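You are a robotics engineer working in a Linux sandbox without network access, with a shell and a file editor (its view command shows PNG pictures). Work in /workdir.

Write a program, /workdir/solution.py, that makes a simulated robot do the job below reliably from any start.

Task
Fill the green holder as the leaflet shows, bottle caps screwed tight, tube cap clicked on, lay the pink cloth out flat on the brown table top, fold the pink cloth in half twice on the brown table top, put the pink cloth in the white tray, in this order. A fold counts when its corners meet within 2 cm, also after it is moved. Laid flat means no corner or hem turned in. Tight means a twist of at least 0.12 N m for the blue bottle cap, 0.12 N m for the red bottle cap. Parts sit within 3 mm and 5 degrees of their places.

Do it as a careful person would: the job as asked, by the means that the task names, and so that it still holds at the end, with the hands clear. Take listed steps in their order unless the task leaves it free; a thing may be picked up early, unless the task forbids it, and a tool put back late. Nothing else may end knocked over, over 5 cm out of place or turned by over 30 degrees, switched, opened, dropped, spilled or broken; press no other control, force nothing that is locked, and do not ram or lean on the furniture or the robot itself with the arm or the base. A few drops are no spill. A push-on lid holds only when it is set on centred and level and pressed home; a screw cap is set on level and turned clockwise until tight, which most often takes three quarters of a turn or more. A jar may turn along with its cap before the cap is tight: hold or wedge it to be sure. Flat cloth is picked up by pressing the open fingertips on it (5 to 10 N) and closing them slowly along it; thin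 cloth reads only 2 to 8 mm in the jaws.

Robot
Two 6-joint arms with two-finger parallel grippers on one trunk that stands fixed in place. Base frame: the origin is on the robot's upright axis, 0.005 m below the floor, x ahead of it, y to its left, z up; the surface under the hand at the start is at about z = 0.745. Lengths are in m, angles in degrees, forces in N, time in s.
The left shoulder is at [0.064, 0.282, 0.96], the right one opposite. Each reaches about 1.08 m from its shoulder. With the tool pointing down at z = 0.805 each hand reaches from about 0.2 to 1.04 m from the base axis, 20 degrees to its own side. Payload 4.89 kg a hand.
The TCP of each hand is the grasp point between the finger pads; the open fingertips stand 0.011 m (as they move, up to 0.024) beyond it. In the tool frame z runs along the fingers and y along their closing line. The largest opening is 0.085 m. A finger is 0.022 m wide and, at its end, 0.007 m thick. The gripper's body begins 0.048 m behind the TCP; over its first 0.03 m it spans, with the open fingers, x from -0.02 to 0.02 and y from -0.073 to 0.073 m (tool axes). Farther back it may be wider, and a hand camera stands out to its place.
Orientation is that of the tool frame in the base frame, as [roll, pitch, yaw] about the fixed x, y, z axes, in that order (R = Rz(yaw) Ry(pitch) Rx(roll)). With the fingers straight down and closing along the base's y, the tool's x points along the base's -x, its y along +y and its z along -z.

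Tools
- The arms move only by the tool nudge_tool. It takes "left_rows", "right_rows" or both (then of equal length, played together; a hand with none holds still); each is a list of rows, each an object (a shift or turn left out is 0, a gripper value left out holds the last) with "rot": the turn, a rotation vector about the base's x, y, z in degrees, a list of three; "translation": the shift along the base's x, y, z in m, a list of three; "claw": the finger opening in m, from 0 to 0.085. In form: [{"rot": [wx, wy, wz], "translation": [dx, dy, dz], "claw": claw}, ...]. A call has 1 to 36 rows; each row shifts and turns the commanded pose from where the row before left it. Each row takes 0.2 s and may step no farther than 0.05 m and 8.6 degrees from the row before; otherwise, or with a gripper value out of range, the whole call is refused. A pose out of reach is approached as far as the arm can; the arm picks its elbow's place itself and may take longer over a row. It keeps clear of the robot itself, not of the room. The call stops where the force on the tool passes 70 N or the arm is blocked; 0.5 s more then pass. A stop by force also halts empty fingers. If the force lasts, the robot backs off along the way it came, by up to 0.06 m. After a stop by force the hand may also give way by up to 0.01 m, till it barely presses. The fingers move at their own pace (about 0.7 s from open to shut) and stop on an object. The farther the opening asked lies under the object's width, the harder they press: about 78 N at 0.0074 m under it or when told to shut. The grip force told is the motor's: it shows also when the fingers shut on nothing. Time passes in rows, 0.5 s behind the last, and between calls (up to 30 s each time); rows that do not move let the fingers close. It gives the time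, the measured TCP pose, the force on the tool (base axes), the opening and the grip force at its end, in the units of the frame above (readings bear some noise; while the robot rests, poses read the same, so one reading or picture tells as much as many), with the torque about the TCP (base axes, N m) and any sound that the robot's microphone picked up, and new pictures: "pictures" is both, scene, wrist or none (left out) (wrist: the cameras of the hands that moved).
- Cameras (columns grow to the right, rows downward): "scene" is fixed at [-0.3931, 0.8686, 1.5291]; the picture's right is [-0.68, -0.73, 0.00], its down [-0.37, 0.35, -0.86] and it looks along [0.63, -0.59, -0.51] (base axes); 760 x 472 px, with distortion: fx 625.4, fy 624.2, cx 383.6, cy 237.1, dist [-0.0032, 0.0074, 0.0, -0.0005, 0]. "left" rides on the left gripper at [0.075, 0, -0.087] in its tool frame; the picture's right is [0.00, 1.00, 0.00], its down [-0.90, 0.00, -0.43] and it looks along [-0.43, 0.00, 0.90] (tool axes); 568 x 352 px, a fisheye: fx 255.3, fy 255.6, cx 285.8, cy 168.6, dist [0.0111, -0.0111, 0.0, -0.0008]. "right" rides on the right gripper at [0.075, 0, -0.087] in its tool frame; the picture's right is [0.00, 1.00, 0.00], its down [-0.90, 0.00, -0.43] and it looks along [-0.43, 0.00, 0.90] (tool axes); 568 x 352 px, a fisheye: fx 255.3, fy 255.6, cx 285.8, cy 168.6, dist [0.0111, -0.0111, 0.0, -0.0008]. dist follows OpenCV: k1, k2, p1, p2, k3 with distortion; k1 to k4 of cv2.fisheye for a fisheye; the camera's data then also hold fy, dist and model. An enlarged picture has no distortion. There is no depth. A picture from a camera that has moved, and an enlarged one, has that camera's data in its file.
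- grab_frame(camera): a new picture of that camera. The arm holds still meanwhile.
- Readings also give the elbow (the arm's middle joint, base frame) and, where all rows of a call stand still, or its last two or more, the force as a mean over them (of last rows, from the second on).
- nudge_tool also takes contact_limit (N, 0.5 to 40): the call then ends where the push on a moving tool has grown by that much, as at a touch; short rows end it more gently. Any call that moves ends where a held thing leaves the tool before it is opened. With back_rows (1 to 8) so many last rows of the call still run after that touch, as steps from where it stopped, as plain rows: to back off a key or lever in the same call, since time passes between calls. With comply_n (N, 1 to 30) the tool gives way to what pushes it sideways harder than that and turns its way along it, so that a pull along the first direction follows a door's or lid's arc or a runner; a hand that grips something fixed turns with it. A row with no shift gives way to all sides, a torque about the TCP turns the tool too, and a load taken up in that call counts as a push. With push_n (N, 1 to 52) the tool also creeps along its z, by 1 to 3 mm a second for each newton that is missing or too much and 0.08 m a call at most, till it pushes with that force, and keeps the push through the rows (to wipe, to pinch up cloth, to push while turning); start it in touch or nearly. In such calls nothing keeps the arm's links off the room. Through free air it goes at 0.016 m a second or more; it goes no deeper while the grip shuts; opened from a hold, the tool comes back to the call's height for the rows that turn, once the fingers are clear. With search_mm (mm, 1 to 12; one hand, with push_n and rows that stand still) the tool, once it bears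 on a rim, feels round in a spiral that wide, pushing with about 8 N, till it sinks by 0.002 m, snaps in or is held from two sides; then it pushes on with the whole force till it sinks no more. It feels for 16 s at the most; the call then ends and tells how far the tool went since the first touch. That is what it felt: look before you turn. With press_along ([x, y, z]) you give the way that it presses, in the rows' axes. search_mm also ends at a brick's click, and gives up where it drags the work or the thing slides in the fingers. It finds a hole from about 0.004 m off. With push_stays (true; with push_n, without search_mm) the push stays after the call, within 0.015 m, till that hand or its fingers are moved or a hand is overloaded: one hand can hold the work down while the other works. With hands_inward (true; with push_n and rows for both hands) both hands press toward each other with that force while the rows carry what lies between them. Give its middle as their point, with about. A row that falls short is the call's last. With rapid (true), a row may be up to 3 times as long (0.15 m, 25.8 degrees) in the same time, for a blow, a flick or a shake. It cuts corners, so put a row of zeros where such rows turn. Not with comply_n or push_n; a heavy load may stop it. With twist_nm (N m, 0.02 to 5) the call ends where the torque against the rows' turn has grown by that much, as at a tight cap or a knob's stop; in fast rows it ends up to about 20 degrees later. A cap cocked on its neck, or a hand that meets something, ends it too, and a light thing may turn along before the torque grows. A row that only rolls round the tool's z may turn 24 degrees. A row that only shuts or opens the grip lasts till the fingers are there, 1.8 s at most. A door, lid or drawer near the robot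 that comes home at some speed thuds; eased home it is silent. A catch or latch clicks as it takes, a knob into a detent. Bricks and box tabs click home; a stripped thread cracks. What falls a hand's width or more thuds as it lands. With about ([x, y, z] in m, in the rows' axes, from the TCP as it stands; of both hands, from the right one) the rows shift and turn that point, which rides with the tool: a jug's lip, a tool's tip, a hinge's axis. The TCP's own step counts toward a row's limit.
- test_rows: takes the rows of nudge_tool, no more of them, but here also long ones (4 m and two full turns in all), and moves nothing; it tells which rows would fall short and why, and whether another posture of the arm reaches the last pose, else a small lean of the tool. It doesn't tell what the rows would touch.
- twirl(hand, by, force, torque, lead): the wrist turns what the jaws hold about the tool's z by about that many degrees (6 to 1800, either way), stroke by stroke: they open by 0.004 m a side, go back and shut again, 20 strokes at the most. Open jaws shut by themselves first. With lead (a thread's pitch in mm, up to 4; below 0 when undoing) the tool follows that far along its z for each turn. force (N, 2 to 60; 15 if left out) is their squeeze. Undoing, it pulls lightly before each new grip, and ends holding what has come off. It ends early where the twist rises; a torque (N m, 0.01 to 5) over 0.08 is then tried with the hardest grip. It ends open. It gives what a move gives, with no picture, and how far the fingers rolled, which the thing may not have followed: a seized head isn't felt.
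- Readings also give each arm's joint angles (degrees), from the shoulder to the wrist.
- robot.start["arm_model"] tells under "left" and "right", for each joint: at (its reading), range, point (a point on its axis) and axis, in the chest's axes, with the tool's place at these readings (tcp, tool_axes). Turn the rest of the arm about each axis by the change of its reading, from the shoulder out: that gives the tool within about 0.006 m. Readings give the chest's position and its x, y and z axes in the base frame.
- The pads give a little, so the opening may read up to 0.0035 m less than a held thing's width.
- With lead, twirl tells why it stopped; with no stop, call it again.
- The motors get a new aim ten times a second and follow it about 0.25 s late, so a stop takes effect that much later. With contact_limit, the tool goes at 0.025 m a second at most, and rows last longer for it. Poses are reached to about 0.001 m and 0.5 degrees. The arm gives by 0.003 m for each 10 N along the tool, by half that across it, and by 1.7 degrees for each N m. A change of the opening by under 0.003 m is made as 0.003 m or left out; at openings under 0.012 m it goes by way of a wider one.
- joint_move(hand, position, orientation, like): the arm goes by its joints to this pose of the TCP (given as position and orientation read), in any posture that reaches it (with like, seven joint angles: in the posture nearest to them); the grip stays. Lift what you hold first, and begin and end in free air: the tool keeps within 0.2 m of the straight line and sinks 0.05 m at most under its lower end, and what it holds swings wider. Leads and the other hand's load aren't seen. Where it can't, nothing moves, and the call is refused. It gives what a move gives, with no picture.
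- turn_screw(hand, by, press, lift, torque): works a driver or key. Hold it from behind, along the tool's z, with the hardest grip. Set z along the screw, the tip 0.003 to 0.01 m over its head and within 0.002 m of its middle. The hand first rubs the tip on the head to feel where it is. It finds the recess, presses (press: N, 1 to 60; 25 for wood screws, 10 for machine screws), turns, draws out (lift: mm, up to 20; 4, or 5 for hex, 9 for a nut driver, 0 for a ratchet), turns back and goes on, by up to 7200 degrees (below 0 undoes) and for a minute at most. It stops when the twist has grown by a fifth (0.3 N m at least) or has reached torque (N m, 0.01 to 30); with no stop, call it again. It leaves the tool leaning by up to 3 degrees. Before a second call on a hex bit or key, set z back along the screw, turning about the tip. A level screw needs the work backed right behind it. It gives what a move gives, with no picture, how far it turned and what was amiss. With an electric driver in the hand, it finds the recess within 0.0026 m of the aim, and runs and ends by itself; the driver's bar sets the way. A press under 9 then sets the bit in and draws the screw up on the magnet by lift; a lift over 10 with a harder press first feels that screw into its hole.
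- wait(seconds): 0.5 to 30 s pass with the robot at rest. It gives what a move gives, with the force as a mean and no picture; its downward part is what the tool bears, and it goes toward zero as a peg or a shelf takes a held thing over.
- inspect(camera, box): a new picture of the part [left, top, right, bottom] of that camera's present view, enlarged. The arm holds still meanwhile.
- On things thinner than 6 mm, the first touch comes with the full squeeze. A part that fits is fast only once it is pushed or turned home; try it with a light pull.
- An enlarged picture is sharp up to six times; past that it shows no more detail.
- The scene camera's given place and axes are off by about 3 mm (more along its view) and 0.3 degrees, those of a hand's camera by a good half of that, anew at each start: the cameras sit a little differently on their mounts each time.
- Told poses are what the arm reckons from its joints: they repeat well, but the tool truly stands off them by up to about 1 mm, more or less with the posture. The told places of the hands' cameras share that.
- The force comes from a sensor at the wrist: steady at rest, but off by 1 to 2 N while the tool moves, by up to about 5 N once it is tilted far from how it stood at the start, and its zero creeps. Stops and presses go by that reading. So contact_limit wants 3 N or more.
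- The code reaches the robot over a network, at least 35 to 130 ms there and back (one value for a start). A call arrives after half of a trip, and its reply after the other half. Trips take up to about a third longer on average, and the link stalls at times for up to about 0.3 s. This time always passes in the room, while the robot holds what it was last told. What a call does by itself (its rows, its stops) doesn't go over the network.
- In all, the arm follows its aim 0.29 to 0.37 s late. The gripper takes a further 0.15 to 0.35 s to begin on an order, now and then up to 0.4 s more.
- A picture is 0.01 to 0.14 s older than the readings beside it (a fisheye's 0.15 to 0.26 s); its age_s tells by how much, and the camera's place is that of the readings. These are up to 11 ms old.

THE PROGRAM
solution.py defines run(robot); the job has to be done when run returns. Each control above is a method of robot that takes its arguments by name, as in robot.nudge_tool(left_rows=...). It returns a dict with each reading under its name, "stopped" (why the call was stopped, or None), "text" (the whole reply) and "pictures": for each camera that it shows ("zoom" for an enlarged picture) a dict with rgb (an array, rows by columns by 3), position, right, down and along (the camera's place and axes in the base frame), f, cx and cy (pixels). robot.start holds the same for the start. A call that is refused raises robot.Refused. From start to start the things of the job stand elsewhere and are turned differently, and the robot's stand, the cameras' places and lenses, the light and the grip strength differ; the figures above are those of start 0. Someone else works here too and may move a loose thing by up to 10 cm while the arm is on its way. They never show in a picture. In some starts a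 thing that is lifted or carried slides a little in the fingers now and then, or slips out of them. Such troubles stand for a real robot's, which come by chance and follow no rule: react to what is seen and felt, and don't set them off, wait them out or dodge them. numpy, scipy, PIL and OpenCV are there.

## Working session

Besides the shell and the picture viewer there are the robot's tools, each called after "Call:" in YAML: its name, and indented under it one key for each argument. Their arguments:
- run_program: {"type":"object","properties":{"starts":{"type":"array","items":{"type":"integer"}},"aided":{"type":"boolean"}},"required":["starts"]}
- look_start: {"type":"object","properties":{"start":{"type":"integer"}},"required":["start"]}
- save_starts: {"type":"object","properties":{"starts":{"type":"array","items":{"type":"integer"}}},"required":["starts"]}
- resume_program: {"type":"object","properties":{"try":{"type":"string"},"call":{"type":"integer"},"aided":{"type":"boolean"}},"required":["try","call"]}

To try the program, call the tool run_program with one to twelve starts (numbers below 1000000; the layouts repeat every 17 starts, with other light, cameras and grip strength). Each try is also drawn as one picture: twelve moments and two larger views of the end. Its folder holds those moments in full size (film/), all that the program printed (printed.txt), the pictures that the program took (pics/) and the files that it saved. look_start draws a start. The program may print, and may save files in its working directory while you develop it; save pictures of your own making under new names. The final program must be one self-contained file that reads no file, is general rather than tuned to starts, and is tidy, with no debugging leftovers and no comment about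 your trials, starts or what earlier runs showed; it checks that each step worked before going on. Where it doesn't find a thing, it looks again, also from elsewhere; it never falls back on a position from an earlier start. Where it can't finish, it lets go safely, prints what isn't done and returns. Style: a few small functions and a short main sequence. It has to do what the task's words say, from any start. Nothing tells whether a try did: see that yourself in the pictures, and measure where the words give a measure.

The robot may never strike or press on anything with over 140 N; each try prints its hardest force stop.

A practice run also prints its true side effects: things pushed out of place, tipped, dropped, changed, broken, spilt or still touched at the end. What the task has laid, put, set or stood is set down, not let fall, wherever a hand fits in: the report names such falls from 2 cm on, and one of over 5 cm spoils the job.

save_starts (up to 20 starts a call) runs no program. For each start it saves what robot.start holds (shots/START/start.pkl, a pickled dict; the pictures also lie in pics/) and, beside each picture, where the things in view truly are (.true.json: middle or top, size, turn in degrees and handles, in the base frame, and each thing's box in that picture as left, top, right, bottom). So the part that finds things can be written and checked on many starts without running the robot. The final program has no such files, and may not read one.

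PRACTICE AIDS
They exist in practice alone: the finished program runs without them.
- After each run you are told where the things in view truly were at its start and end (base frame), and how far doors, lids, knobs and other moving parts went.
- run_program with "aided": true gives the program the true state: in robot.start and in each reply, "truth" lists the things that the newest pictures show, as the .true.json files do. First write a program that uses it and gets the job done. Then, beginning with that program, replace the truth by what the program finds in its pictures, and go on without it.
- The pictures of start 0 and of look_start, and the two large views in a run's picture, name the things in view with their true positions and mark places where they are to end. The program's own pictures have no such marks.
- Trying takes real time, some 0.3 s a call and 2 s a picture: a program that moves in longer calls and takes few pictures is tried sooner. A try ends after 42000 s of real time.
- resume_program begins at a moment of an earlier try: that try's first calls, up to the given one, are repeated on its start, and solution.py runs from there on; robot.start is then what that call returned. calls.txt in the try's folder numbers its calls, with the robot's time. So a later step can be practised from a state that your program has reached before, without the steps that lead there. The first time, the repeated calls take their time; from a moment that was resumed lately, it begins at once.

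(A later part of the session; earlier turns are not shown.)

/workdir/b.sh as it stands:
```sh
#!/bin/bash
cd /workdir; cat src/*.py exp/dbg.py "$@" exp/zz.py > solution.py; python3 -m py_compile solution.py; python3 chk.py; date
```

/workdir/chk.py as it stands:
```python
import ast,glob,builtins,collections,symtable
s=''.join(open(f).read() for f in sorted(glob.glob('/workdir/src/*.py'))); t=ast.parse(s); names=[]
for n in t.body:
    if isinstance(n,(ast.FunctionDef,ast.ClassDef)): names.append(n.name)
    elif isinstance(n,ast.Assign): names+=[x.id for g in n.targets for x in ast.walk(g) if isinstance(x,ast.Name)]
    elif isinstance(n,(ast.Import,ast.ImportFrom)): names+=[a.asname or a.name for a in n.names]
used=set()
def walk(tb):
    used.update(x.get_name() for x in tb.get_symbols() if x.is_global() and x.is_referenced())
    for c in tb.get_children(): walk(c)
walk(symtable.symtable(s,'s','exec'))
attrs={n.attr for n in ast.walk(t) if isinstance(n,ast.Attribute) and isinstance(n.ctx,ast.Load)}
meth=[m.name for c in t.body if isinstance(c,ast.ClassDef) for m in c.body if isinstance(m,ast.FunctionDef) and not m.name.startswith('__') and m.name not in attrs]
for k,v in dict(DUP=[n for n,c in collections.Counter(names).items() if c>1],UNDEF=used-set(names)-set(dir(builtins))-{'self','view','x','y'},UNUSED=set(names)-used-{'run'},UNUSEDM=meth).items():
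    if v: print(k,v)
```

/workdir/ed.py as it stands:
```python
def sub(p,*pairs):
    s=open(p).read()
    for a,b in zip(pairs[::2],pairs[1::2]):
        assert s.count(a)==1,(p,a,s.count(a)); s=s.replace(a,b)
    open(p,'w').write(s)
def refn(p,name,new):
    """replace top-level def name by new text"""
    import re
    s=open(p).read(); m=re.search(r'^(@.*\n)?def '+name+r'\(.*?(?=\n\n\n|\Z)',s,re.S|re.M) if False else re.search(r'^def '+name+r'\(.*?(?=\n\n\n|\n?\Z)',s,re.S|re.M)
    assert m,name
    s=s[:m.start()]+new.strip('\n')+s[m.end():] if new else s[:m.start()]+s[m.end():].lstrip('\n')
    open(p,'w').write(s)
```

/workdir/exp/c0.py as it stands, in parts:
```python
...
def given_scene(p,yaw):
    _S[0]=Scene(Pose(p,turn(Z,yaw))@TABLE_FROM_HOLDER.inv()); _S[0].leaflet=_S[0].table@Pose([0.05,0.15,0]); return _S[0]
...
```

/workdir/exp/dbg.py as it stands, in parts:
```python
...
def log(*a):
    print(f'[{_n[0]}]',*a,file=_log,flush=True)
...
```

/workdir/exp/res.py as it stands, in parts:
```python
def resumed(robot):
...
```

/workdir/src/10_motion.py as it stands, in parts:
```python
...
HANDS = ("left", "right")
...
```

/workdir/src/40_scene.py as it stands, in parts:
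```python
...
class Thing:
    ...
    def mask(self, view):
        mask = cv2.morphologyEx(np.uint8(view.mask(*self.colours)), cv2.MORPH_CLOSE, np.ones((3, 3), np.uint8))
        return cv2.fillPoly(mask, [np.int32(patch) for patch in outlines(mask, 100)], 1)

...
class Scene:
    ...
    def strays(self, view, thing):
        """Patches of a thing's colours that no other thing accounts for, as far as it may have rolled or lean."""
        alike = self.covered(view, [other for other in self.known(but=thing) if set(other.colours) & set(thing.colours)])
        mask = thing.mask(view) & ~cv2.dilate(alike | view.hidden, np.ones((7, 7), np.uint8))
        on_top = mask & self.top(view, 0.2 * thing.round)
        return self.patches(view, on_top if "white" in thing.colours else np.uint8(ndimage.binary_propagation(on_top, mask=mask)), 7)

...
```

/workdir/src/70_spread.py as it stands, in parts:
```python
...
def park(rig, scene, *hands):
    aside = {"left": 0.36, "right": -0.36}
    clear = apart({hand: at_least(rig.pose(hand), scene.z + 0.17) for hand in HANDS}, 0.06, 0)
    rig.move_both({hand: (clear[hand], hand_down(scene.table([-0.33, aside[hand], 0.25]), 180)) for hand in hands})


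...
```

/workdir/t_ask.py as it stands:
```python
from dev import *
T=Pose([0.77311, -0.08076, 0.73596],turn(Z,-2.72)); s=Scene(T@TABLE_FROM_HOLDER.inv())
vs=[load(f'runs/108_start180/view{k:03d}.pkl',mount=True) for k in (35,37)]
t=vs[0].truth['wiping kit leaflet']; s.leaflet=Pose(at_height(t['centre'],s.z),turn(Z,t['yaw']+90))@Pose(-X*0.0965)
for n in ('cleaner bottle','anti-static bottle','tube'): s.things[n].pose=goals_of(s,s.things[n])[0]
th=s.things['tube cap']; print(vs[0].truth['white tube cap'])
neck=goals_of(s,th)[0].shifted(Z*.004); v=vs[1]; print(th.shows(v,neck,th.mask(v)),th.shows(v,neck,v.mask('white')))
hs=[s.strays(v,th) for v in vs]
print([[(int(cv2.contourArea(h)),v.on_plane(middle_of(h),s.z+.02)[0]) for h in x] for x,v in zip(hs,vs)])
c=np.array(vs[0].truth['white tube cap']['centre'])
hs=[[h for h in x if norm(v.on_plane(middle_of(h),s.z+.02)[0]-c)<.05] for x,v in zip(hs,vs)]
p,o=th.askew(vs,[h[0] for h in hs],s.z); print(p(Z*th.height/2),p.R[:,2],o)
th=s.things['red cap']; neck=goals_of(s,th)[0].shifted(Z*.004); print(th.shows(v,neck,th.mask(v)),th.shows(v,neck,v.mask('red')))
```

```bash
cd /workdir && python3 - <<'EOF'
from ed import *
sub('src/40_scene.py','''        mask = thing.mask(view) & ~cv2.dilate(alike | view.hidden, np.ones((7, 7), np.uint8))
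''','''        mask = cv2.morphologyEx(np.uint8(view.mask(*thing.colours)), cv2.MORPH_CLOSE, np.ones((5, 5), np.uint8))
        mask &= ~cv2.dilate(alike | view.hidden, np.ones((7, 7), np.uint8))
''')
EOF
python3 t_ask.py; cat src/*.py > solution.py; python3 -m py_compile solution.py; python3 chk.py; wc solution.py; mkdir -p keep; cp solution.py keep/final_v1.py
```

```text
{'name': 'white tube cap', 'centre': [0.809, 0.172, 0.748], 'size': [0.023, 0.023, 0.016], 'yaw': 169.0, 'tilt': 89, 'foot_top_z': [0.733, 0.763]}
0.8516992790937178 0.09165808444902163
[[(368, array([0.8029, 0.1717, 0.756 ]))], [(772, array([0.8012, 0.1734, 0.756 ]))]]
[0.8046 0.172  0.7446] [-0.9801 -0.0876 -0.1781] 0.6778636477415366
0.8390486725663717 0.8387721238938053
UNDEF {'corners', 'z'}
 1828 11581 92767 solution.py
```

Call:
run_program:
  starts: [185,186,187,188,189,190,191,192,193,194]

```text
start 185: the program ran to its end; ended at 913 s after 347 calls; force stops 0; side effects: none; picture: runs/109_start185/film.png
truly, at the start (base frame, m): cleaner dropper bottle middle [0.697, 0.44, 0.783], turned -130.0 degrees; anti-static dropper bottle middle [0.637, 0.132, 0.783], turned 50.0 degrees; yellow dusting brush middle [0.542, 0.329, 0.749], turned 81.0 degrees; purple swab tube middle [0.717, 0.253, 0.778], turned -50.0 degrees; orange dust blower middle [0.624, 0.285, 0.788], turned -89.0 degrees; teal polishing block middle [0.563, 0.157, 0.768], turned -163.0 degrees; blue bottle cap middle [0.626, 0.462, 0.754], turned -39.0 degrees; red bottle cap middle [0.567, 0.082, 0.754], turned -19.0 degrees; white tube cap middle [0.554, 0.229, 0.75], turned 92.0 degrees; pink cloth middle [0.675, -0.071, 0.76], its own corners [[0.689, -0.005, 0.743], [0.734,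 -0.094, 0.743], [0.726, -0.2, 0.743], [0.613, -0.069, 0.743]], 31% lying open; brown table top top [0.803, -0.019, 0.742], turned -94.0 degrees; tray top [0.633, -0.339, 0.746], turned -94.0 degrees; white tray middle [0.633, -0.339, 0.752], turned -94.0 degrees
truly, at the end (base frame, m): cleaner dropper bottle middle [0.77, 0.397, 0.787], turned -95.0 degrees; anti-static dropper bottle middle [0.767, 0.351, 0.787], turned 84.0 degrees; yellow dusting brush middle [0.764, 0.318, 0.804], turned 56.0 degrees; purple swab tube middle [0.763, 0.287, 0.782], turned 22.0 degrees; orange dust blower middle [0.76, 0.247, 0.792], turned -31.0 degrees; teal polishing block middle [0.757, 0.199, 0.772], turned -94.0 degrees; blue bottle cap middle [0.77, 0.397, 0.82], turned 27.0 degrees; red bottle cap middle [0.767, 0.351, 0.82], turned 72.0 degrees; white tube cap middle [0.763, 0.287, 0.816], turned -163.0 degrees; pink cloth middle [0.632, -0.331, 0.75], its own corners [[0.568, -0.254, 0.749], [0.569, -0.253, 0.753], [0.569, -0.255, 0.752], [0.563, -0.26, 0.749]], 26% lying open; brown table top top [0.803, -0.019, 0.742], turned -94.0 degrees; tray top [0.634, -0.337, 0.746], turned -93.0 degrees; white tray middle [0.634, -0.337, 0.752], turned -93.0 degrees
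Trying again: the red cap is no longer where it was

start 186: the program ran to its end; ended at 902 s after 366 calls; force stops 0; side effects: none; picture: runs/109_start186/film.png
truly, at the start (base frame, m): cleaner dropper bottle middle [0.761, 0.275, 0.79], turned -137.0 degrees; anti-static dropper bottle middle [0.808, 0.044, 0.79], turned -107.0 degrees; yellow dusting brush middle [0.712, 0.451, 0.756], turned 66.0 degrees; purple swab tube middle [0.656, 0.341, 0.785], turned 130.0 degrees; orange dust blower middle [0.789, 0.5, 0.795], turned -82.0 degrees; teal polishing block middle [0.72, 0.061, 0.775], turned -55.0 degrees; blue bottle cap middle [0.621, 0.415, 0.761], turned 4.0 degrees; red bottle cap middle [0.658, 0.096, 0.761], turned -96.0 degrees; white tube cap middle [0.721, 0.144, 0.757], turned 35.0 degrees; pink cloth middle [0.875, -0.044, 0.767], its own corners [[0.882, 0.018, 0.75], [0.942, -0.072, 0.751], [0.945, -0.146, 0.75], [0.815, -0.04, 0.75]], 29% lying open; tray top [0.778, -0.353, 0.753], turned -88.0 degrees
truly, at the end (base frame, m): cleaner dropper bottle middle [0.84, 0.392, 0.794], turned -89.0 degrees; anti-static dropper bottle middle [0.842, 0.346, 0.794], turned 90.0 degrees; yellow dusting brush middle [0.843, 0.313, 0.811], turned -26.0 degrees; purple swab tube middle [0.844, 0.283, 0.79], turned 60.0 degrees; orange dust blower middle [0.846, 0.24, 0.799], turned -156.0 degrees; teal polishing block middle [0.846, 0.194, 0.779], turned -88.0 degrees; blue bottle cap middle [0.84, 0.392, 0.827], turned 78.0 degrees; red bottle cap middle [0.842, 0.346, 0.827], turned 8.0 degrees; white tube cap middle [0.844, 0.283, 0.824], turned -19.0 degrees; pink cloth middle [0.777, -0.345, 0.757], its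 own corners [[0.705, -0.275, 0.754], [0.699, -0.282, 0.756], [0.707, -0.276, 0.758], [0.707, -0.275, 0.761]], 26% lying open; brown table top top [0.915, -0.018, 0.75], turned -88.0 degrees; tray top [0.779, -0.352, 0.753], turned -88.0 degrees; white tray middle [0.779, -0.352, 0.759], turned -88.0 degrees
Trying again: the hand was stopped on its way: stopped in row 5 (left hand): the held thing left the tool; the commanded pose is now the measured one

start 187: the program ran to its end; ended at 856 s after 362 calls; force stops 0; side effects: none; picture: runs/109_start187/film.png
truly, at the start (base frame, m): cleaner dropper bottle middle [0.561, 0.352, 0.786], turned 115.0 degrees; anti-static dropper bottle middle [0.578, 0.288, 0.786], turned 144.0 degrees; yellow dusting brush middle [0.502, 0.246, 0.752], turned 94.0 degrees; purple swab tube middle [0.445, 0.39, 0.781], turned -179.0 degrees; orange dust blower middle [0.478, 0.055, 0.791], turned 39.0 degrees; teal polishing block middle [0.612, 0.113, 0.771], turned -70.0 degrees; blue bottle cap middle [0.64, 0.057, 0.757], turned 42.0 degrees; red bottle cap middle [0.622, 0.224, 0.757], turned -147.0 degrees; white tube cap middle [0.551, 0.164, 0.753], turned -112.0 degrees; pink cloth middle [0.674, -0.115, 0.762], its own corners [[0.675, -0.05, 0.746], [0.746, -0.127, 0.746], [0.755, -0.219, 0.746], [0.593, -0.125, 0.746]], 31% lying open; brown table top top [0.764, -0.073, 0.745], turned -85.0 degrees; tray top [0.644, -0.415, 0.749], turned -85.0 degrees; white tray middle [0.644, -0.415, 0.755], turned -85.0 degrees; wiping kit leaflet middle [0.932, 0.185, 0.878], turned -72.0 degrees
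truly, at the end (base frame, m): cleaner dropper bottle middle [0.668, 0.333, 0.79], turned 94.0 degrees; anti-static dropper bottle middle [0.672, 0.288, 0.79], turned 96.0 degrees; yellow dusting brush middle [0.675, 0.254, 0.807], turned 50.0 degrees; purple swab tube middle [0.677, 0.224, 0.785], turned 99.0 degrees; orange dust blower middle [0.681, 0.181, 0.795], turned 17.0 degrees; teal polishing block middle [0.685, 0.135, 0.775], turned -85.0 degrees; blue bottle cap middle [0.668, 0.333, 0.823], turned -14.0 degrees; red bottle cap middle [0.672, 0.288, 0.823], turned 81.0 degrees; white tube cap middle [0.677, 0.224, 0.819], turned -166.0 degrees; pink cloth middle [0.649, -0.403, 0.753], its own corners [[0.573, -0.338, 0.758], [0.577, -0.336, 0.75], [0.575, -0.338, 0.753], [0.571, -0.34, 0.755]], 27% lying open; brown table top top [0.764, -0.073, 0.745], turned -85.0 degrees; tray top [0.649, -0.413, 0.749], turned -85.0 degrees; white tray middle [0.649, -0.413, 0.755], turned -85.0 degrees

start 188: the program ran to its end; ended at 927 s after 393 calls; force stops 0; side effects: none; picture: runs/109_start188/film.png
truly, at the start (base frame, m): cleaner dropper bottle middle [0.771, 0.395, 0.785], turned 53.0 degrees; anti-static dropper bottle middle [0.764, 0.035, 0.785], turned 130.0 degrees; yellow dusting brush middle [0.66, 0.276, 0.752], turned 93.0 degrees; purple swab tube middle [0.85, 0.028, 0.781], turned 88.0 degrees; orange dust blower middle [0.682, -0.021, 0.791], turned 74.0 degrees; teal polishing block middle [0.735, 0.113, 0.771], turned -5.0 degrees; blue bottle cap middle [0.801, 0.093, 0.756], turned -146.0 degrees; red bottle cap middle [0.761, -0.029, 0.756], turned -161.0 degrees; white tube cap middle [0.759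, 0.241, 0.753], turned -67.0 degrees; pink cloth middle [0.83, -0.057, 0.762], its own corners [[0.853, 0.005, 0.746], [0.889, -0.086, 0.746], [0.856, -0.187, 0.746], [0.777, -0.021, 0.768]], 30% lying open; brown table top top [0.911, -0.059, 0.745], turned -88.0 degrees; tray top [0.773, -0.394, 0.749], turned -88.0 degrees; white tray middle [0.773, -0.394, 0.755], turned -88.0 degrees
truly, at the end (base frame, m): cleaner dropper bottle middle [0.837, 0.352, 0.789], turned 90.0 degrees; anti-static dropper bottle middle [0.839, 0.306, 0.789], turned 91.0 degrees; yellow dusting brush middle [0.84, 0.272, 0.806], turned 62.0 degrees; purple swab tube middle [0.841, 0.242, 0.785], turned -178.0 degrees; orange dust blower middle [0.841, 0.2, 0.795], turned 46.0 degrees; teal polishing block middle [0.844, 0.153, 0.775], turned 92.0 degrees; blue bottle cap middle [0.837, 0.352, 0.823], turned -83.0 degrees; red bottle cap middle [0.839, 0.306, 0.823], turned 140.0 degrees; white tube cap middle [0.841, 0.242, 0.819], turned -139.0 degrees; pink cloth middle [0.769, -0.385, 0.752], its own corners [[0.696, -0.319, 0.753], [0.699, -0.315, 0.756], [0.7, -0.314, 0.75], [0.698, -0.312, 0.751]], 26% lying open; brown table top top [0.911, -0.059, 0.745], turned -88.0 degrees; tray top [0.772, -0.392, 0.749], turned -88.0 degrees; white tray middle [0.772, -0.392, 0.755], turned -88.0 degrees
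Trying again: the blue cap is no longer where it was
Trying again: the red cap was not found

start 189: the program ran to its end; ended at 1516 s after 1038 calls; force stops 0; side effects: wk cloth is still touched; picture: runs/109_start189/film.png
truly, at the start (base frame, m): cleaner dropper bottle middle [0.646, 0.298, 0.785], turned -1.0 degrees; anti-static dropper bottle middle [0.573, 0.154, 0.785], turned 64.0 degrees; yellow dusting brush middle [0.688, 0.41, 0.752], turned 119.0 degrees; purple swab tube middle [0.538, 0.099, 0.781], turned 175.0 degrees; orange dust blower middle [0.638, 0.01, 0.791], turned -38.0 degrees; teal polishing block middle [0.564, 0.403, 0.771], turned -147.0 degrees; blue bottle cap middle [0.677, 0.086, 0.756], turned 100.0 degrees; red bottle cap middle [0.624, 0.195, 0.756], turned -74.0 degrees; white tube cap middle [0.635, 0.504, 0.753], turned 64.0 degrees; pink cloth middle [0.694, -0.066, 0.762], its own corners [[0.692, 0.002, 0.746], [0.77, -0.064, 0.747], [0.789, -0.159, 0.746], [0.614, -0.071, 0.746]], 33% lying open; brown table top top [0.833, -0.053, 0.745], turned -91.0 degrees; tray top [0.676, -0.379, 0.749], turned -91.0 degrees; white tray middle [0.676, -0.379, 0.755], turned -91.0 degrees
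truly, at the end (base frame, m): cleaner dropper bottle middle [0.781, 0.362, 0.789], turned 87.0 degrees; anti-static dropper bottle middle [0.78, 0.315, 0.789], turned 86.0 degrees; yellow dusting brush middle [0.78, 0.281, 0.806], turned 56.0 degrees; purple swab tube middle [0.779, 0.252, 0.785], turned 115.0 degrees; orange dust blower middle [0.778, 0.21, 0.795], turned -81.0 degrees; teal polishing block middle [0.777, 0.163, 0.775], turned -91.0 degrees; blue bottle cap middle [0.781, 0.362, 0.823], turned -151.0 degrees; red bottle cap middle [0.78, 0.315, 0.823], turned 25.0 degrees; white tube cap middle [0.779, 0.252, 0.819], turned -38.0 degrees; pink cloth middle [0.542, -0.028, 0.748], its own corners [[0.473, 0.041, 0.748], [0.477, 0.047, 0.747], [0.469, 0.043, 0.751], [0.472, 0.039, 0.748]], 27% lying open; brown table top top [0.833, -0.053, 0.745], turned -91.0 degrees; tray top [0.676, -0.379, 0.749], turned -91.0 degrees; white tray middle [0.676, -0.379, 0.755], turned -91.0 degrees
Trying again: the white tray was not found
Trying again: the hands cannot get at the cloth
Trying again: the hands cannot get at the cloth
Trying again: the hands cannot get at the cloth
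Trying again: the hands cannot get at the cloth
Trying again: the hands cannot get at the cloth
Trying again: the hands cannot get at the cloth
Trying again: the hands cannot get at the cloth
Trying again: the hands cannot get at the cloth
Trying again: the hands cannot get at the cloth
Trying again: the hands cannot get at the cloth
Trying again: the hands cannot get at the cloth
Trying again: the hands cannot get at the cloth
Trying again: the hands cannot get at the cloth
Trying again: the hands cannot get at the cloth
Trying again: the hands cannot get at the cloth
Trying again: the hands cannot get at the cloth
Trying again: the hands cannot get at the cloth
Trying again: the hands cannot get at the cloth
Trying again: the hands cannot get at the cloth
Trying again: the hands cannot get at the cloth
Trying again: the hands cannot get at the cloth
Trying again: the hands cannot get at the cloth
Trying again: the hands cannot get at the cloth
Trying again: the hands cannot get at the cloth
Trying again: the hands cannot get at the cloth
Trying again: the hands cannot get at the cloth
Trying again: the hands cannot get at the cloth
Trying again: the hands cannot get at the cloth
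Trying again: the hands cannot get at the cloth
Trying again: the hands cannot get at the cloth
Trying again: the hands cannot get at the cloth
Trying again: the hands cannot get at the cloth
Trying again: the hands cannot get at the cloth
Trying again: the hands cannot get at the cloth
Trying again: the hands cannot get at the cloth
Trying again: the hands cannot get at the cloth
Trying again: the hands cannot get at the cloth
Trying again: the hands cannot get at the cloth
Trying again: the hands cannot get at the cloth
Trying again: the hands cannot get at the cloth
Stopped, because the pink cloth does not lie flat. Not done: spread, fold and put away the cloth.

start 190: the program ran to its end; ended at 825 s after 322 calls; force stops 0; side effects: none; picture: runs/109_start190/film.png
truly, at the start (base frame, m): cleaner dropper bottle middle [0.531, 0.426, 0.776], turned -77.0 degrees; anti-static dropper bottle middle [0.576, 0.209, 0.776], turned 166.0 degrees; yellow dusting brush middle [0.51, 0.246, 0.743], turned 108.0 degrees; purple swab tube middle [0.587, 0.093, 0.772], turned 38.0 degrees; orange dust blower middle [0.507, -0.009, 0.782], turned -54.0 degrees; teal polishing block middle [0.456, 0.164, 0.762], turned -180.0 degrees; blue bottle cap middle [0.621, -0.009, 0.747], turned -100.0 degrees; red bottle cap middle [0.574, 0.507, 0.747], turned -122.0 degrees; white tube cap middle [0.539, 0.08, 0.744], turned 7.0 degrees; pink cloth middle [0.717, -0.079, 0.753], its own corners [[0.717, -0.016, 0.737], [0.78, -0.111, 0.746], [0.793, -0.164, 0.737], [0.651, -0.083, 0.737]], 26% lying open; brown table top top [0.783, -0.023, 0.736], turned -85.0 degrees; tray top [0.66, -0.364, 0.74], turned -85.0 degrees; white tray middle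 [0.66, -0.364, 0.746], turned -85.0 degrees; wiping kit leaflet middle [0.906, 0.167, 0.868], turned -84.0 degrees
truly, at the end (base frame, m): cleaner dropper bottle middle [0.69, 0.384, 0.78], turned -84.0 degrees; anti-static dropper bottle middle [0.694, 0.339, 0.78], turned -85.0 degrees; yellow dusting brush middle [0.697, 0.305, 0.797], turned 49.0 degrees; purple swab tube middle [0.699, 0.274, 0.776], turned -16.0 degrees; orange dust blower middle [0.702, 0.232, 0.786], turned -77.0 degrees; teal polishing block middle [0.706, 0.186, 0.766], turned -86.0 degrees; blue bottle cap middle [0.69, 0.384, 0.814], turned 28.0 degrees; red bottle cap middle [0.694, 0.339, 0.814], turned -35.0 degrees; white tube cap middle [0.699, 0.274, 0.81], turned -33.0 degrees; pink cloth middle [0.658, -0.353, 0.743], its own corners [[0.587, -0.287, 0.741], [0.582, -0.29, 0.746], [0.58, -0.29, 0.744], [0.586, -0.285, 0.743]], 27% lying open; brown table top top [0.783, -0.023, 0.736], turned -85.0 degrees; tray top [0.66, -0.364, 0.74], turned -85.0 degrees; white tray middle [0.66, -0.364, 0.746], turned -85.0 degrees

start 191: the program ran to its end; ended at 2412 s after 923 calls; force stops 0; side effects: none; picture: runs/109_start191/film.png
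truly, at the start (base frame, m): cleaner dropper bottle middle [0.679, 0.454, 0.781], turned -79.0 degrees; anti-static dropper bottle middle [0.707, 0.061, 0.781], turned -43.0 degrees; yellow dusting brush middle [0.598, 0.411, 0.747], turned 85.0 degrees; purple swab tube middle [0.702, 0.197, 0.776], turned -23.0 degrees; orange dust blower middle [0.564, 0.171, 0.786], turned -131.0 degrees; teal polishing block middle [0.58, 0.281, 0.766], turned -173.0 degrees; blue bottle cap middle [0.63, 0.277, 0.752], turned -25.0 degrees; red bottle cap middle [0.529, 0.432, 0.752], turned 18.0 degrees; white tube cap middle [0.661, 0.508, 0.748], turned -117.0 degrees; pink cloth middle [0.854, 0.024, 0.756], its own corners [[0.846, 0.093, 0.741], [0.914, 0.021, 0.741], [0.939, -0.08, 0.741], [0.778, 0.028, 0.741]], 31% lying open; brown table top top [0.858, 0.049, 0.74], turned -86.0 degrees; tray top [0.732, -0.291, 0.744], turned -86.0 degrees; white tray middle [0.732, -0.291, 0.75], turned -86.0 degrees; wiping kit leaflet middle [1.0, 0.264, 0.873], turned -74.0 degrees
truly, at the end (base frame, m): cleaner dropper bottle middle [0.768, 0.456, 0.785], turned -84.0 degrees; anti-static dropper bottle middle [0.772, 0.411, 0.785], turned 95.0 degrees; yellow dusting brush middle [0.774, 0.376, 0.802], turned 49.0 degrees; purple swab tube middle [0.776, 0.347, 0.78], turned -92.0 degrees; orange dust blower middle [0.779, 0.304, 0.79], turned -173.0 degrees; teal polishing block middle [0.783, 0.259, 0.77], turned -86.0 degrees; blue bottle cap middle [0.768, 0.456, 0.818], turned 78.0 degrees; red bottle cap middle [0.772, 0.411, 0.818], turned 97.0 degrees; white tube cap middle [0.776, 0.347, 0.814], turned 144.0 degrees; pink cloth middle [0.734, -0.287, 0.749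], its own corners [[0.657, -0.225, 0.753], [0.664, -0.22, 0.756], [0.662, -0.215, 0.745], [0.665, -0.217, 0.747]], 26% lying open; brown table top top [0.858, 0.049, 0.74], turned -86.0 degrees; tray top [0.734, -0.29, 0.744], turned -86.0 degrees; white tray middle [0.734, -0.29, 0.75], turned -86.0 degrees
Trying again: the hands were stopped on their way to the cloth

start 192: the program ran to its end; ended at 1240 s after 484 calls; force stops 0; side effects: none; picture: runs/109_start192/film.png
truly, at the start (base frame, m): cleaner dropper bottle middle [0.627, 0.224, 0.79], turned -103.0 degrees; anti-static dropper bottle middle [0.814, 0.061, 0.79], turned 144.0 degrees; yellow dusting brush middle [0.683, 0.193, 0.756], turned 83.0 degrees; purple swab tube middle [0.636, 0.083, 0.785], turned -5.0 degrees; orange dust blower middle [0.741, 0.437, 0.795], turned -173.0 degrees; teal polishing block middle [0.536, 0.228, 0.775], turned 164.0 degrees; blue bottle cap middle [0.587, 0.334, 0.761], turned 125.0 degrees; red bottle cap middle [0.704, 0.309, 0.761], turned 167.0 degrees; white tube cap middle [0.5, 0.098, 0.757], turned -20.0 degrees; pink cloth middle [0.777, -0.052, 0.767], its own corners [[0.792, 0.008, 0.75], [0.838, -0.08, 0.757], [0.817, -0.175, 0.75], [0.727, -0.027, 0.766]], 28% lying open; brown table top top [0.827, -0.087, 0.75], turned -93.0 degrees; tray top [0.662, -0.41, 0.753], turned -93.0 degrees; white tray middle [0.662, -0.41, 0.759], turned -93.0 degrees; wiping kit leaflet middle [0.973, 0.076, 0.882], turned -86.0 degrees
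truly, at the end (base frame, m): cleaner dropper bottle middle [0.786, 0.329, 0.794], turned -92.0 degrees; anti-static dropper bottle middle [0.784, 0.282, 0.794], turned -93.0 degrees; yellow dusting brush middle [0.782, 0.249, 0.811], turned 57.0 degrees; purple swab tube middle [0.781, 0.218, 0.79], turned -66.0 degrees; orange dust blower middle [0.779, 0.176, 0.799], turned 110.0 degrees; teal polishing block middle [0.777, 0.13, 0.779], turned 87.0 degrees; blue bottle cap middle [0.786, 0.329, 0.827], turned -150.0 degrees; red bottle cap middle [0.784, 0.282, 0.827], turned -158.0 degrees; white tube cap middle [0.781, 0.218, 0.824], turned -71.0 degrees; pink cloth middle [0.658, -0.404, 0.758], its own corners [[0.598, -0.331, 0.756], [0.591, -0.329, 0.763], [0.591, -0.33, 0.761], [0.589, -0.339, 0.754]], 26% lying open; brown table top top [0.827, -0.087, 0.75], turned -93.0 degrees; tray top [0.662, -0.409, 0.753], turned -93.0 degrees; white tray middle [0.662, -0.409, 0.759], turned -93.0 degrees

start 193: the program ran to its end; ended at 1164 s after 434 calls; force stops 0; side effects: none; picture: runs/109_start193/film.png
truly, at the start (base frame, m): cleaner dropper bottle middle [0.67, 0.203, 0.782], turned 97.0 degrees; anti-static dropper bottle middle [0.816, 0.439, 0.782], turned -89.0 degrees; yellow dusting brush middle [0.547, 0.352, 0.749], turned 97.0 degrees; purple swab tube middle [0.564, 0.139, 0.778], turned 50.0 degrees; orange dust blower middle [0.686, 0.34, 0.788], turned -91.0 degrees; teal polishing block middle [0.764, 0.091, 0.768], turned 157.0 degrees; blue bottle cap middle [0.662, 0.407, 0.753], turned 69.0 degrees; red bottle cap middle [0.668, 0.279, 0.753], turned 72.0 degrees; white tube cap middle [0.581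, 0.185, 0.75], turned 121.0 degrees; pink cloth middle [0.791, -0.086, 0.758], its own corners [[0.814, -0.033, 0.742], [0.85, -0.124, 0.742], [0.829, -0.207, 0.742], [0.733, -0.062, 0.744]], 29% lying open; brown table top top [0.805, -0.057, 0.742], turned -96.0 degrees; tray top [0.62, -0.369, 0.746], turned -96.0 degrees; white tray middle [0.62, -0.369, 0.752], turned -96.0 degrees; wiping kit leaflet middle [0.976, 0.233, 0.874], turned -87.0 degrees
truly, at the end (base frame, m): cleaner dropper bottle middle [0.791, 0.36, 0.786], turned -98.0 degrees; anti-static dropper bottle middle [0.786, 0.314, 0.786], turned -97.0 degrees; yellow dusting brush middle [0.782, 0.28, 0.803], turned 54.0 degrees; purple swab tube middle [0.779, 0.251, 0.782], turned -15.0 degrees; orange dust blower middle [0.775, 0.209, 0.792], turned -41.0 degrees; teal polishing block middle [0.769, 0.163, 0.772], turned 84.0 degrees; blue bottle cap middle [0.791, 0.36, 0.819], turned 160.0 degrees; red bottle cap middle [0.786, 0.314, 0.819], turned 123.0 degrees; white tube cap middle [0.779, 0.251, 0.816], turned -155.0 degrees; pink cloth middle [0.618, -0.358, 0.751], its own corners [[0.553, -0.286, 0.75], [0.554, -0.284, 0.751], [0.554, -0.28, 0.756], [0.556, -0.282, 0.747]], 25% lying open; brown table top top [0.805, -0.057, 0.742], turned -96.0 degrees; tray top [0.623, -0.369, 0.746], turned -96.0 degrees; white tray middle [0.623, -0.369, 0.752], turned -96.0 degrees
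Trying again: the cloth's layers slid apart

start 194: the program ran to its end; ended at 1641 s after 632 calls; force stops 0; side effects: none; picture: runs/109_start194/film.png
truly, at the start (base frame, m): cleaner dropper bottle middle [0.802, 0.005, 0.777], turned 20.0 degrees; anti-static dropper bottle middle [0.735, 0.083, 0.777], turned -100.0 degrees; yellow dusting brush middle [0.544, 0.223, 0.744], turned 90.0 degrees; purple swab tube middle [0.691, 0.259, 0.773], turned 140.0 degrees; orange dust blower middle [0.704, 0.453, 0.783], turned 63.0 degrees; teal polishing block middle [0.553, 0.08, 0.763], turned 152.0 degrees; blue bottle cap middle [0.569, 0.339, 0.748], turned 88.0 degrees; red bottle cap middle [0.616, 0.304, 0.748], turned 95.0 degrees; white tube cap middle [0.708, 0.137, 0.745], turned 24.0 degrees; pink cloth middle [0.729, -0.089, 0.755], its own corners [[0.739, -0.032, 0.738], [0.792, -0.121, 0.742], [0.794, -0.203, 0.738], [0.667, -0.07, 0.738]], 30% lying open; brown table top top [0.824, -0.085, 0.737], turned -89.0 degrees; tray top [0.678, -0.416, 0.741], turned -89.0 degrees; white tray middle [0.678, -0.416, 0.747], turned -89.0 degrees
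truly, at the end (base frame, m): cleaner dropper bottle middle [0.76, 0.328, 0.781], turned 88.0 degrees; anti-static dropper bottle middle [0.76, 0.281, 0.781], turned -90.0 degrees; yellow dusting brush middle [0.76, 0.248, 0.799], turned 61.0 degrees; purple swab tube middle [0.761, 0.218, 0.777], turned 69.0 degrees; orange dust blower middle [0.761, 0.176, 0.787], turned -11.0 degrees; teal polishing block middle [0.762, 0.129, 0.767], turned 91.0 degrees; blue bottle cap middle [0.76, 0.328, 0.815], turned 171.0 degrees; red bottle cap middle [0.76, 0.281, 0.815], turned 11.0 degrees; white tube cap middle [0.761, 0.218, 0.811], turned -44.0 degrees; pink cloth middle [0.675, -0.406, 0.745], its own corners [[0.607, -0.337, 0.748], [0.605, -0.337, 0.749], [0.604, -0.335, 0.742], [0.601, -0.34, 0.743]], 26% lying open; brown table top top [0.824, -0.085, 0.737], turned -89.0 degrees; tray top [0.68, -0.415, 0.741], turned -90.0 degrees; white tray middle [0.68, -0.415, 0.747], turned -90.0 degrees
Trying again: the cloth's layers slid apart
```

```bash
cd /workdir; ls runs/109_start189 runs/109_start189/film; ls runs/109_start189/pics | wc -l; ls runs/109_start189/pics | grep png | sed -n 55,75p | paste -s; sed -n 290,350p runs/109_start189/calls.txt | paste -s | cut -c1-2500
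```

```text
runs/109_start189:
calls.txt
film
film.png
pics
printed.txt
solution.py

runs/109_start189/film:
00_0s.png
01_43s.png
02_71s.png
03_110s.png
04_267s.png
05_372s.png
06_463s.png
07_681s.png
08_936s.png
09_1213s.png
10_1345s.png
11_1516s.png
190
377_zoom.png	378_zoom.png	388_zoom.png	390_zoom.png	392_zoom.png	394_zoom.png	401_zoom.png	418_zoom.png	436_zoom.png	453_zoom.png	470_zoom.png	487_zoom.png	505_zoom.png	522_zoom.png	539_zoom.png	556_zoom.png	574_zoom.png	591_zoom.png	608_zoom.png	625_zoom.png	643_zoom.png
290 824.2 s nudge_tool	291 826.3 s nudge_tool	292 826.4 s inspect	293 826.6 s test_rows	294 829.6 s nudge_tool	295 831.6 s nudge_tool	296 833.5 s nudge_tool	297 835.3 s nudge_tool	298 837.0 s nudge_tool	299 838.6 s nudge_tool	300 841.9 s nudge_tool	301 844.5 s nudge_tool	302 844.5 s inspect	303 844.8 s test_rows	304 848.4 s nudge_tool	305 850.3 s nudge_tool	306 872.3 s nudge_tool	307 874.4 s nudge_tool	308 875.6 s nudge_tool	309 881.6 s nudge_tool	310 884.7 s nudge_tool	311 886.1 s nudge_tool	312 888.5 s nudge_tool	313 889.6 s nudge_tool	314 891.8 s nudge_tool	315 891.9 s inspect	316 892.1 s test_rows	317 892.3 s test_rows	318 896.7 s nudge_tool	319 898.6 s nudge_tool	320 900.2 s nudge_tool	321 902.3 s nudge_tool	322 904.1 s nudge_tool	323 906.3 s nudge_tool	324 908.6 s nudge_tool	325 912.4 s nudge_tool	326 915.8 s nudge_tool	327 918.9 s nudge_tool	328 919.0 s inspect	329 921.6 s nudge_tool	330 923.0 s nudge_tool	331 925.1 s nudge_tool	332 928.9 s nudge_tool	333 931.5 s nudge_tool	334 931.5 s inspect	335 931.7 s inspect	336 931.9 s test_rows	337 936.0 s nudge_tool	338 938.1 s nudge_tool	339 941.0 s nudge_tool	340 942.0 s nudge_tool	341 943.0 s nudge_tool	342 943.9 s nudge_tool	343 948.3 s nudge_tool	344 948.4 s inspect	345 950.0 s nudge_tool	346 950.1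 s inspect	347 951.1 s nudge_tool	348 951.2 s inspect	349 952.2 s nudge_tool	350 952.3 s inspect
```

View /workdir/runs/109_start189/film.png

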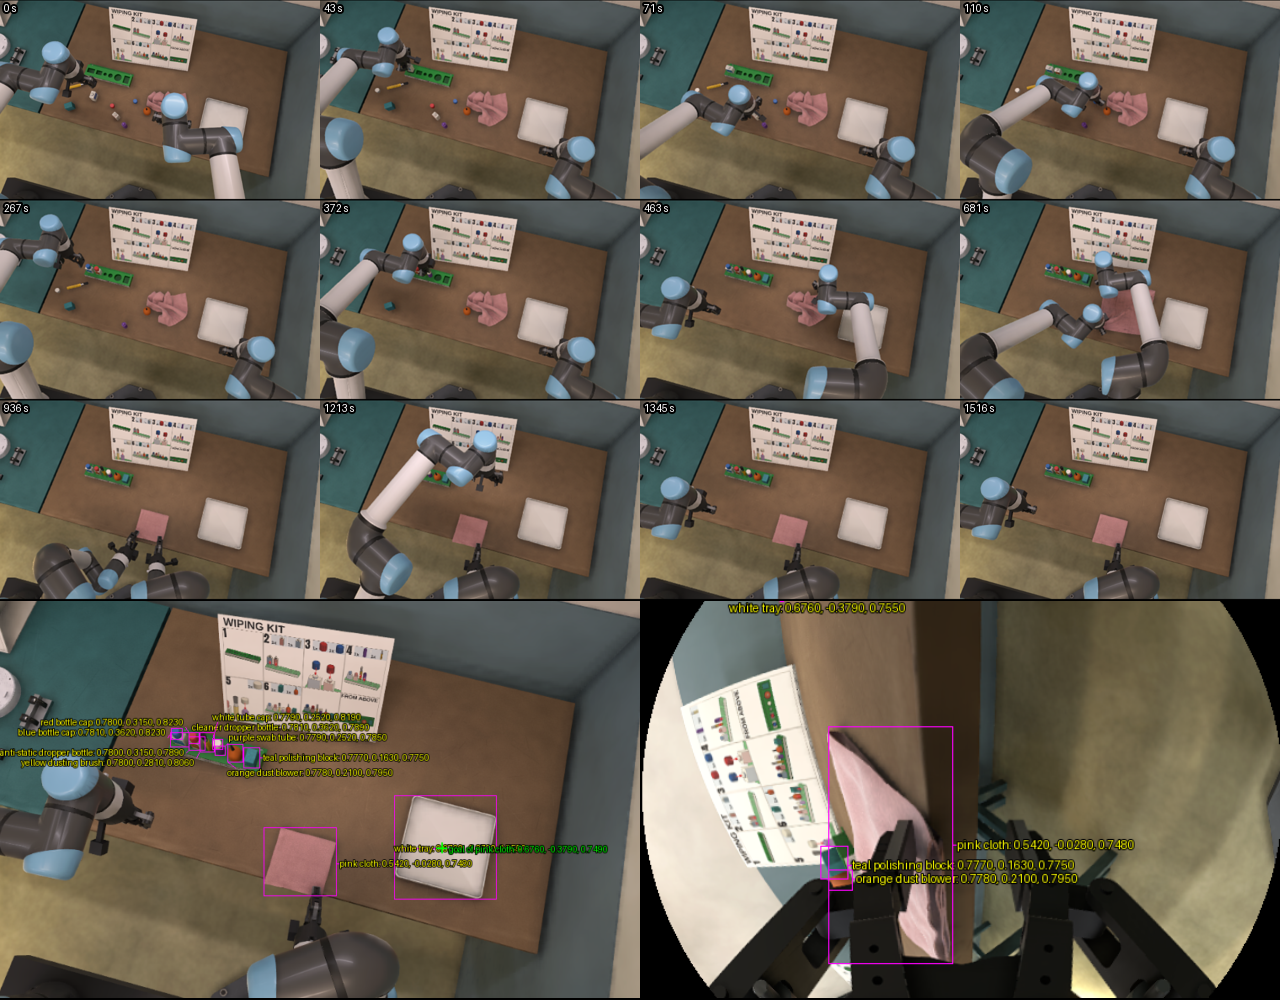

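```bash
cd /workdir && cat exp/known.py mk.sh exp/res.py; cat exp/c0.py; ls runs/109_start189/pics | grep json | sed -n 44,52p | paste -s; cat runs/109_start189/pics/34[46]_zoom.json | cut -c1-600
```

```text
KNOWN={'9': ([0.80515, -0.13137, 0.73986], -5.24, [6e-05, 0.00073, -0.00464]), '16': ([0.91478, -0.01808, 0.74866], 2.35, [-0.00133, -0.00025, 0.0006]), '7': ([0.82303, -0.08517, 0.73566], 0.8, [0.0021, 0.00158, -0.00277]), '11': ([0.77418, -0.08988, 0.72986], -2.29, [0.00084, 0.00116, 0.00109]), '13': ([0.81284, -0.1005, 0.74886], -0.16, [-0.0021, 0.00057, -0.00078]), '0': ([0.76276, -0.07362, 0.74516], 4.91, [-0.0004, 0.00057, -0.00113]), '10': ([0.77226, -0.08081, 0.73586], -2.86, [-0.00102, 0.00239, -0.00303]), '6': ([0.80557, -0.05801, 0.74136], -6.07, [3e-05, -0.002, -0.00157]), '15': ([0.80267, -0.01862, 0.74246], -3.57, [0.00022, 0.00138, -0.00116]), '14': ([0.85762, 0.02251, 0.74506], 5.82, [0.00074, 0.00029, 0.0007])}
def resumed_scene(robot):
    rig=resumed(robot); T=true_table(rig)
    k=min(KNOWN,key=lambda k:norm(T.p-KNOWN[k][0])); p,yaw,m=KNOWN[k]; log('RESUMED',k); log('TABLE',p,yaw); log('KIT DONE')
    scene=given_scene(p,yaw); rig.mount['left']=Pose(m); rig.arm['right'].table=scene.table
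    return rig,scene
def closecam(rig,p,tag='',r=36):
    if not _cam: _cam.update(rig.call('grab_frame',camera='scene')['pictures']['scene'])
    c=_cam; d=p-c['position']; u=c['f']*np.array([d@c['right'],d@c['down']])/(d@c['along'])+[c['cx'],c['cy']]
    u=np.clip(u,r+1,[758-r,470-r])
    z=rig.call('inspect',camera='scene',box=[int(v) for v in (*(u-[r,r*.75]),*(u+[r,r*.75]))])['pictures']['zoom']; cv2.imwrite(f'c{len(_views):03d}.jpg',z['rgb'][...,::-1]); _views.append(0)
    return corners(rig,tag)
_cam={}
def corners(rig,tag=''):
    for cam in ('left','right','scene'):
        if truth(rig,'pink cloth') and 'own_corners' in truth(rig,'pink cloth') and rig.reading.get('pictures'): break
        rig.call('grab_frame',camera=cam)
    return _S[0].table.inv()(cloth_truth(rig,_S[0].table,tag)['own_corners'])
#!/bin/bash
# mk.sh RUN driver... : resume build with that run's table frame
cd /workdir; R=$1; shift
python3 - $R <<'PY'
import re,sys,pickle,glob
L=open(f'runs/{sys.argv[1]}/log.txt').read(); m=re.search(r'TABLE (\[.*?\]) (\S+)',L)
d=pickle.load(open(sorted(glob.glob(f'runs/{sys.argv[1]}/view*.pkl'))[-1],'rb'))
M={h:(p.tolist(),R.tolist()) for h,(p,R) in d['mount'].items()}; B={h:b.tolist() for h,b in d['browns'].items()}
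open('exp/now.py','w').write(f'''
def resumed_scene(robot):
    rig=resumed(robot); scene=given_scene({m[1]},{m[2]}); log('TABLE',{m[1]},{m[2]}); log('KIT DONE')
    rig.mount.update({{h:Pose(*m) for h,m in {M}.items()}}); rig.browns.update({{h:np.array(b) for h,b in {B}.items()}}); rig.arm['right'].table=scene.table
    return rig,scene
''')
PY
./b.sh exp/k0.py exp/c0.py exp/h1.py exp/rel.py exp/res.py exp/known.py exp/now.py "$@"

def resumed(robot):
    st=robot.start
    if 'arm_model' not in st or 'left' not in st.get('pictures',{}):
        st.update(robot.wait(seconds=0.5))
        st['arm_model']={'left': {'at': [2.68, 12.69, 0.0, 93.26, 105.97, 90.01, 2.64], 'range': [[-170.0, 170.0], [-95.0, 112.0], [0.0, 0.0], [2.0, 164.0], [-66.0, 273.0], [-170.0, 170.0], [-175.0, 175.0]], 'point': [[0.06, 0.42, 0.0], [0.0536, 0.2821, 0.0], [0.0536, 0.2821, 0.0], [0.153, 0.4086, 0.4146], [0.5295, 0.3911, 0.3069], [0.5235, 0.2642, 0.3069], [0.6235, 0.2595, 0.2069]], 'axis': [[0.0, 0.0, -1.0], [0.0467, 0.9989, 0.0], [0.0, 0.0, 0.0], [0.0467, 0.9989, 0.0], [-0.0467, -0.9989, 0.0], [0.9989, -0.0467, 0.0004], [-0.0004, -0.0002, 1.0]], 'slides': [False, False, False, False, False, False, False], 'tcp': [0.6235, 0.2596, 0.0649], 'tool_axes': [[-1.0, 0.0005, -0.0004], [0.0005, 1.0, 0.0002], [0.0004, 0.0002, -1.0]]}, 'right': {'at': [11.77, 4.04, 0.0, 101.62, 105.59, 90.02, 11.87], 'range': [[-170.0, 170.0], [-95.0, 112.0], [0.0, 0.0], [2.0, 164.0], [-66.0, 273.0], [-170.0, 170.0], [-175.0, 175.0]], 'point': [[0.06, -0.42, 0.0], [0.0318, -0.2849, 0.0], [0.0318, -0.2849, 0.0], [0.0879, -0.407, 0.4239], [0.4574, -0.33, 0.3182], [0.4315, -0.2057, 0.3182], [0.5293, -0.1853, 0.2181]], 'axis': [[0.0, 0.0, 1.0], [-0.204, 0.979, 0.0], [0.0, 0.0, 0.0], [-0.204, 0.979, 0.0], [0.204, -0.979, 0.0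], [-0.979, -0.204, 0.0011], [-0.001, -0.0005, -1.0]], 'slides': [False, False, False, False, False, False, False], 'tcp': [0.5291, -0.1854, 0.076], 'tool_axes': [[-1.0, 0.0018, 0.001], [0.0018, 1.0, -0.0005], [-0.001, -0.0005, -1.0]]}}
        lens=dict(f=255.3,cx=285.8,cy=168.6,rgb=np.zeros((352,568,3),np.uint8))
        st['pictures']={'left':lens,'right':lens}
    return Rig(robot)

_S=[None]
def fake_scene(rig):
    T=true_table(rig); sc=Scene(T@TABLE_FROM_HOLDER.inv()); _S[0]=sc
    pickle.dump((T.p,T.R),open('T.pkl','wb')); log('TABLE',repr(T.p),heading(T.R[:,0])); return sc
def given_scene(p,yaw):
    _S[0]=Scene(Pose(p,turn(Z,yaw))@TABLE_FROM_HOLDER.inv()); _S[0].leaflet=_S[0].table@Pose([0.05,0.15,0]); return _S[0]
_ci=cloth_in
def cloth_in(v,z):
    o=_ci(v,z); T=_S[0].table
    im=np.ascontiguousarray(v.rgb[...,::-1]).astype(np.uint8)
    if o:
      for c in o.corners:
        u=v.pixels(c.p).round().astype(int); cv2.circle(im,tuple(map(int,u)),5,(0,0,255),1); cv2.putText(im,f'{c.flaw:.1f}',(int(u[0])+5,int(u[1])),0,0.6,(0,255,255),2)
      log('OUTLINE v',v.id,'area',round(o.open,3),'edges',[round(float(norm(a.p-b.p)),3) for a,b in o.whole_edges()],[(T.inv()(c.p)[:2].round(3).tolist(),round(c.angle),round(float(c.blunt)*1000,1),[len(r) for r in c.runs]) for c in o.corners[:5]])
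    cv2.imwrite(f'c{v.id:03d}.jpg',im)
    return o
_sc=see_cloth
def see_cloth(rig,scene,*a,**k):
    _S[0]=scene; o=_sc(rig,scene,*a,**k); cloth_truth(rig,scene.table); return o
def _wrapf(name):
    f=globals()[name]
    def g(*a,**k):
        log('>>',name); return f(*a,**k)
    globals()[name]=g
for _nm in ('lay_by_edge','shake_out','lay_out'): _wrapf(_nm)
_pinch=pinch
def pinch(rig,scene,ways,*a,**k):
    try: _pinch(rig,scene,ways,*a,**k)
    finally: log('PINCH',[(h,rig.width(h),rig.reading[h+'_grip_force'],round(float(norm(rig.force(h))),1),round(rig.arm[h].roll(p[0])),round(np.degrees(np.arccos(min(1,-p[0].R[2,2]))))) for h,p in (ways or {}).items()])
_draw=draw
SNAP=[False]
def draw(rig,ways,part=slice(None),**k):
    if SNAP[0]: k['pictures']='scene'
    try: return _draw(rig,ways,part,**k)
    finally:
        if 'contact_limit' in k: log('TAUT',round(float(norm(rig.pose('left')(Z*.0245)-rig.pose('right')(Z*.0245))),3),round(float(norm(rig.force('left'))),1))
        if max(norm(rig.force(h)) for h in ways)>8: log('FORCE',[rig.force(h) for h in ways])
247_zoom.json	261_zoom.json	276_zoom.json	287_zoom.json	302_zoom.json	312_zoom.json	323_zoom.json	333_zoom.json	344_zoom.json
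{"position": [0.6566, -0.0581, 1.1228], "right": [-0.0004, 0.9995, -0.032], "down": [0.9436, 0.011, 0.3306], "along": [0.3309, -0.0301, -0.9432], "f": 350.1, "cx": 279.4, "cy": 387.9, "age_s": 0.199}
```

```bash
cd /workdir && cat > exp/n1.py <<'EOF'
def run(robot):
    log('START',robot.start['text'][:1500])
    rig=resumed(robot); scene=given_scene([0.833,-0.053,0.745],-1.0); rig.arm['right'].table=scene.table
    for _ in range(2):
        park(rig,scene,*HANDS); log(rig.reading['text'][:1500])
    park(rig,scene,'right'); log(rig.reading['text'][:1500])
EOF
./b.sh exp/k0.py exp/c0.py exp/res.py exp/n1.py
```

```text
UNDEF {'corners', 'z'}
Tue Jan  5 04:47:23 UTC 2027
```

Call:
resume_program:
  try: "109_start189"
  call: 341

```text
start 189: the program ran to its end; ended at 947 s after 4 calls; force stops 0; side effects: wk cloth is still touched; picture: runs/110_start189/film.png
truly, at the start (base frame, m): cleaner dropper bottle middle [0.646, 0.298, 0.785], turned -1.0 degrees; anti-static dropper bottle middle [0.573, 0.154, 0.785], turned 64.0 degrees; yellow dusting brush middle [0.688, 0.41, 0.752], turned 119.0 degrees; purple swab tube middle [0.538, 0.099, 0.781], turned 175.0 degrees; orange dust blower middle [0.638, 0.01, 0.791], turned -38.0 degrees; teal polishing block middle [0.564, 0.403, 0.771], turned -147.0 degrees; blue bottle cap middle [0.677, 0.086, 0.756], turned 100.0 degrees; red bottle cap middle [0.624, 0.195, 0.756], turned -74.0 degrees; white tube cap middle [0.635, 0.504, 0.753], turned 64.0 degrees; pink cloth middle [0.694, -0.066, 0.762], its own corners [[0.692, 0.002, 0.746], [0.77, -0.064, 0.747], [0.789, -0.159, 0.746], [0.614, -0.071, 0.746]], 33% lying open; brown table top top [0.833, -0.053, 0.745],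 turned -91.0 degrees; tray top [0.676, -0.379, 0.749], turned -91.0 degrees; white tray middle [0.676, -0.379, 0.755], turned -91.0 degrees
truly, at the end (base frame, m): cleaner dropper bottle middle [0.781, 0.362, 0.789], turned 87.0 degrees; anti-static dropper bottle middle [0.78, 0.315, 0.789], turned 86.0 degrees; yellow dusting brush middle [0.78, 0.281, 0.806], turned 56.0 degrees; purple swab tube middle [0.779, 0.252, 0.785], turned 115.0 degrees; orange dust blower middle [0.778, 0.21, 0.795], turned -81.0 degrees; teal polishing block middle [0.777, 0.163, 0.775], turned -91.0 degrees; blue bottle cap middle [0.781, 0.362, 0.823], turned -151.0 degrees; red bottle cap middle [0.78, 0.315, 0.823], turned 25.0 degrees; white tube cap middle [0.779, 0.252, 0.819], turned -38.0 degrees; pink cloth middle [0.542, -0.028, 0.748], its own corners [[0.473, 0.041, 0.748], [0.477, 0.047, 0.747], [0.469, 0.043, 0.751], [0.472, 0.039, 0.748]], 27% lying open; brown table top top [0.833, -0.053, 0.745], turned -91.0 degrees; tray top [0.676, -0.379, 0.749], turned -91.0 degrees; white tray middle [0.676, -0.379, 0.755], turned -91.0 degrees
```

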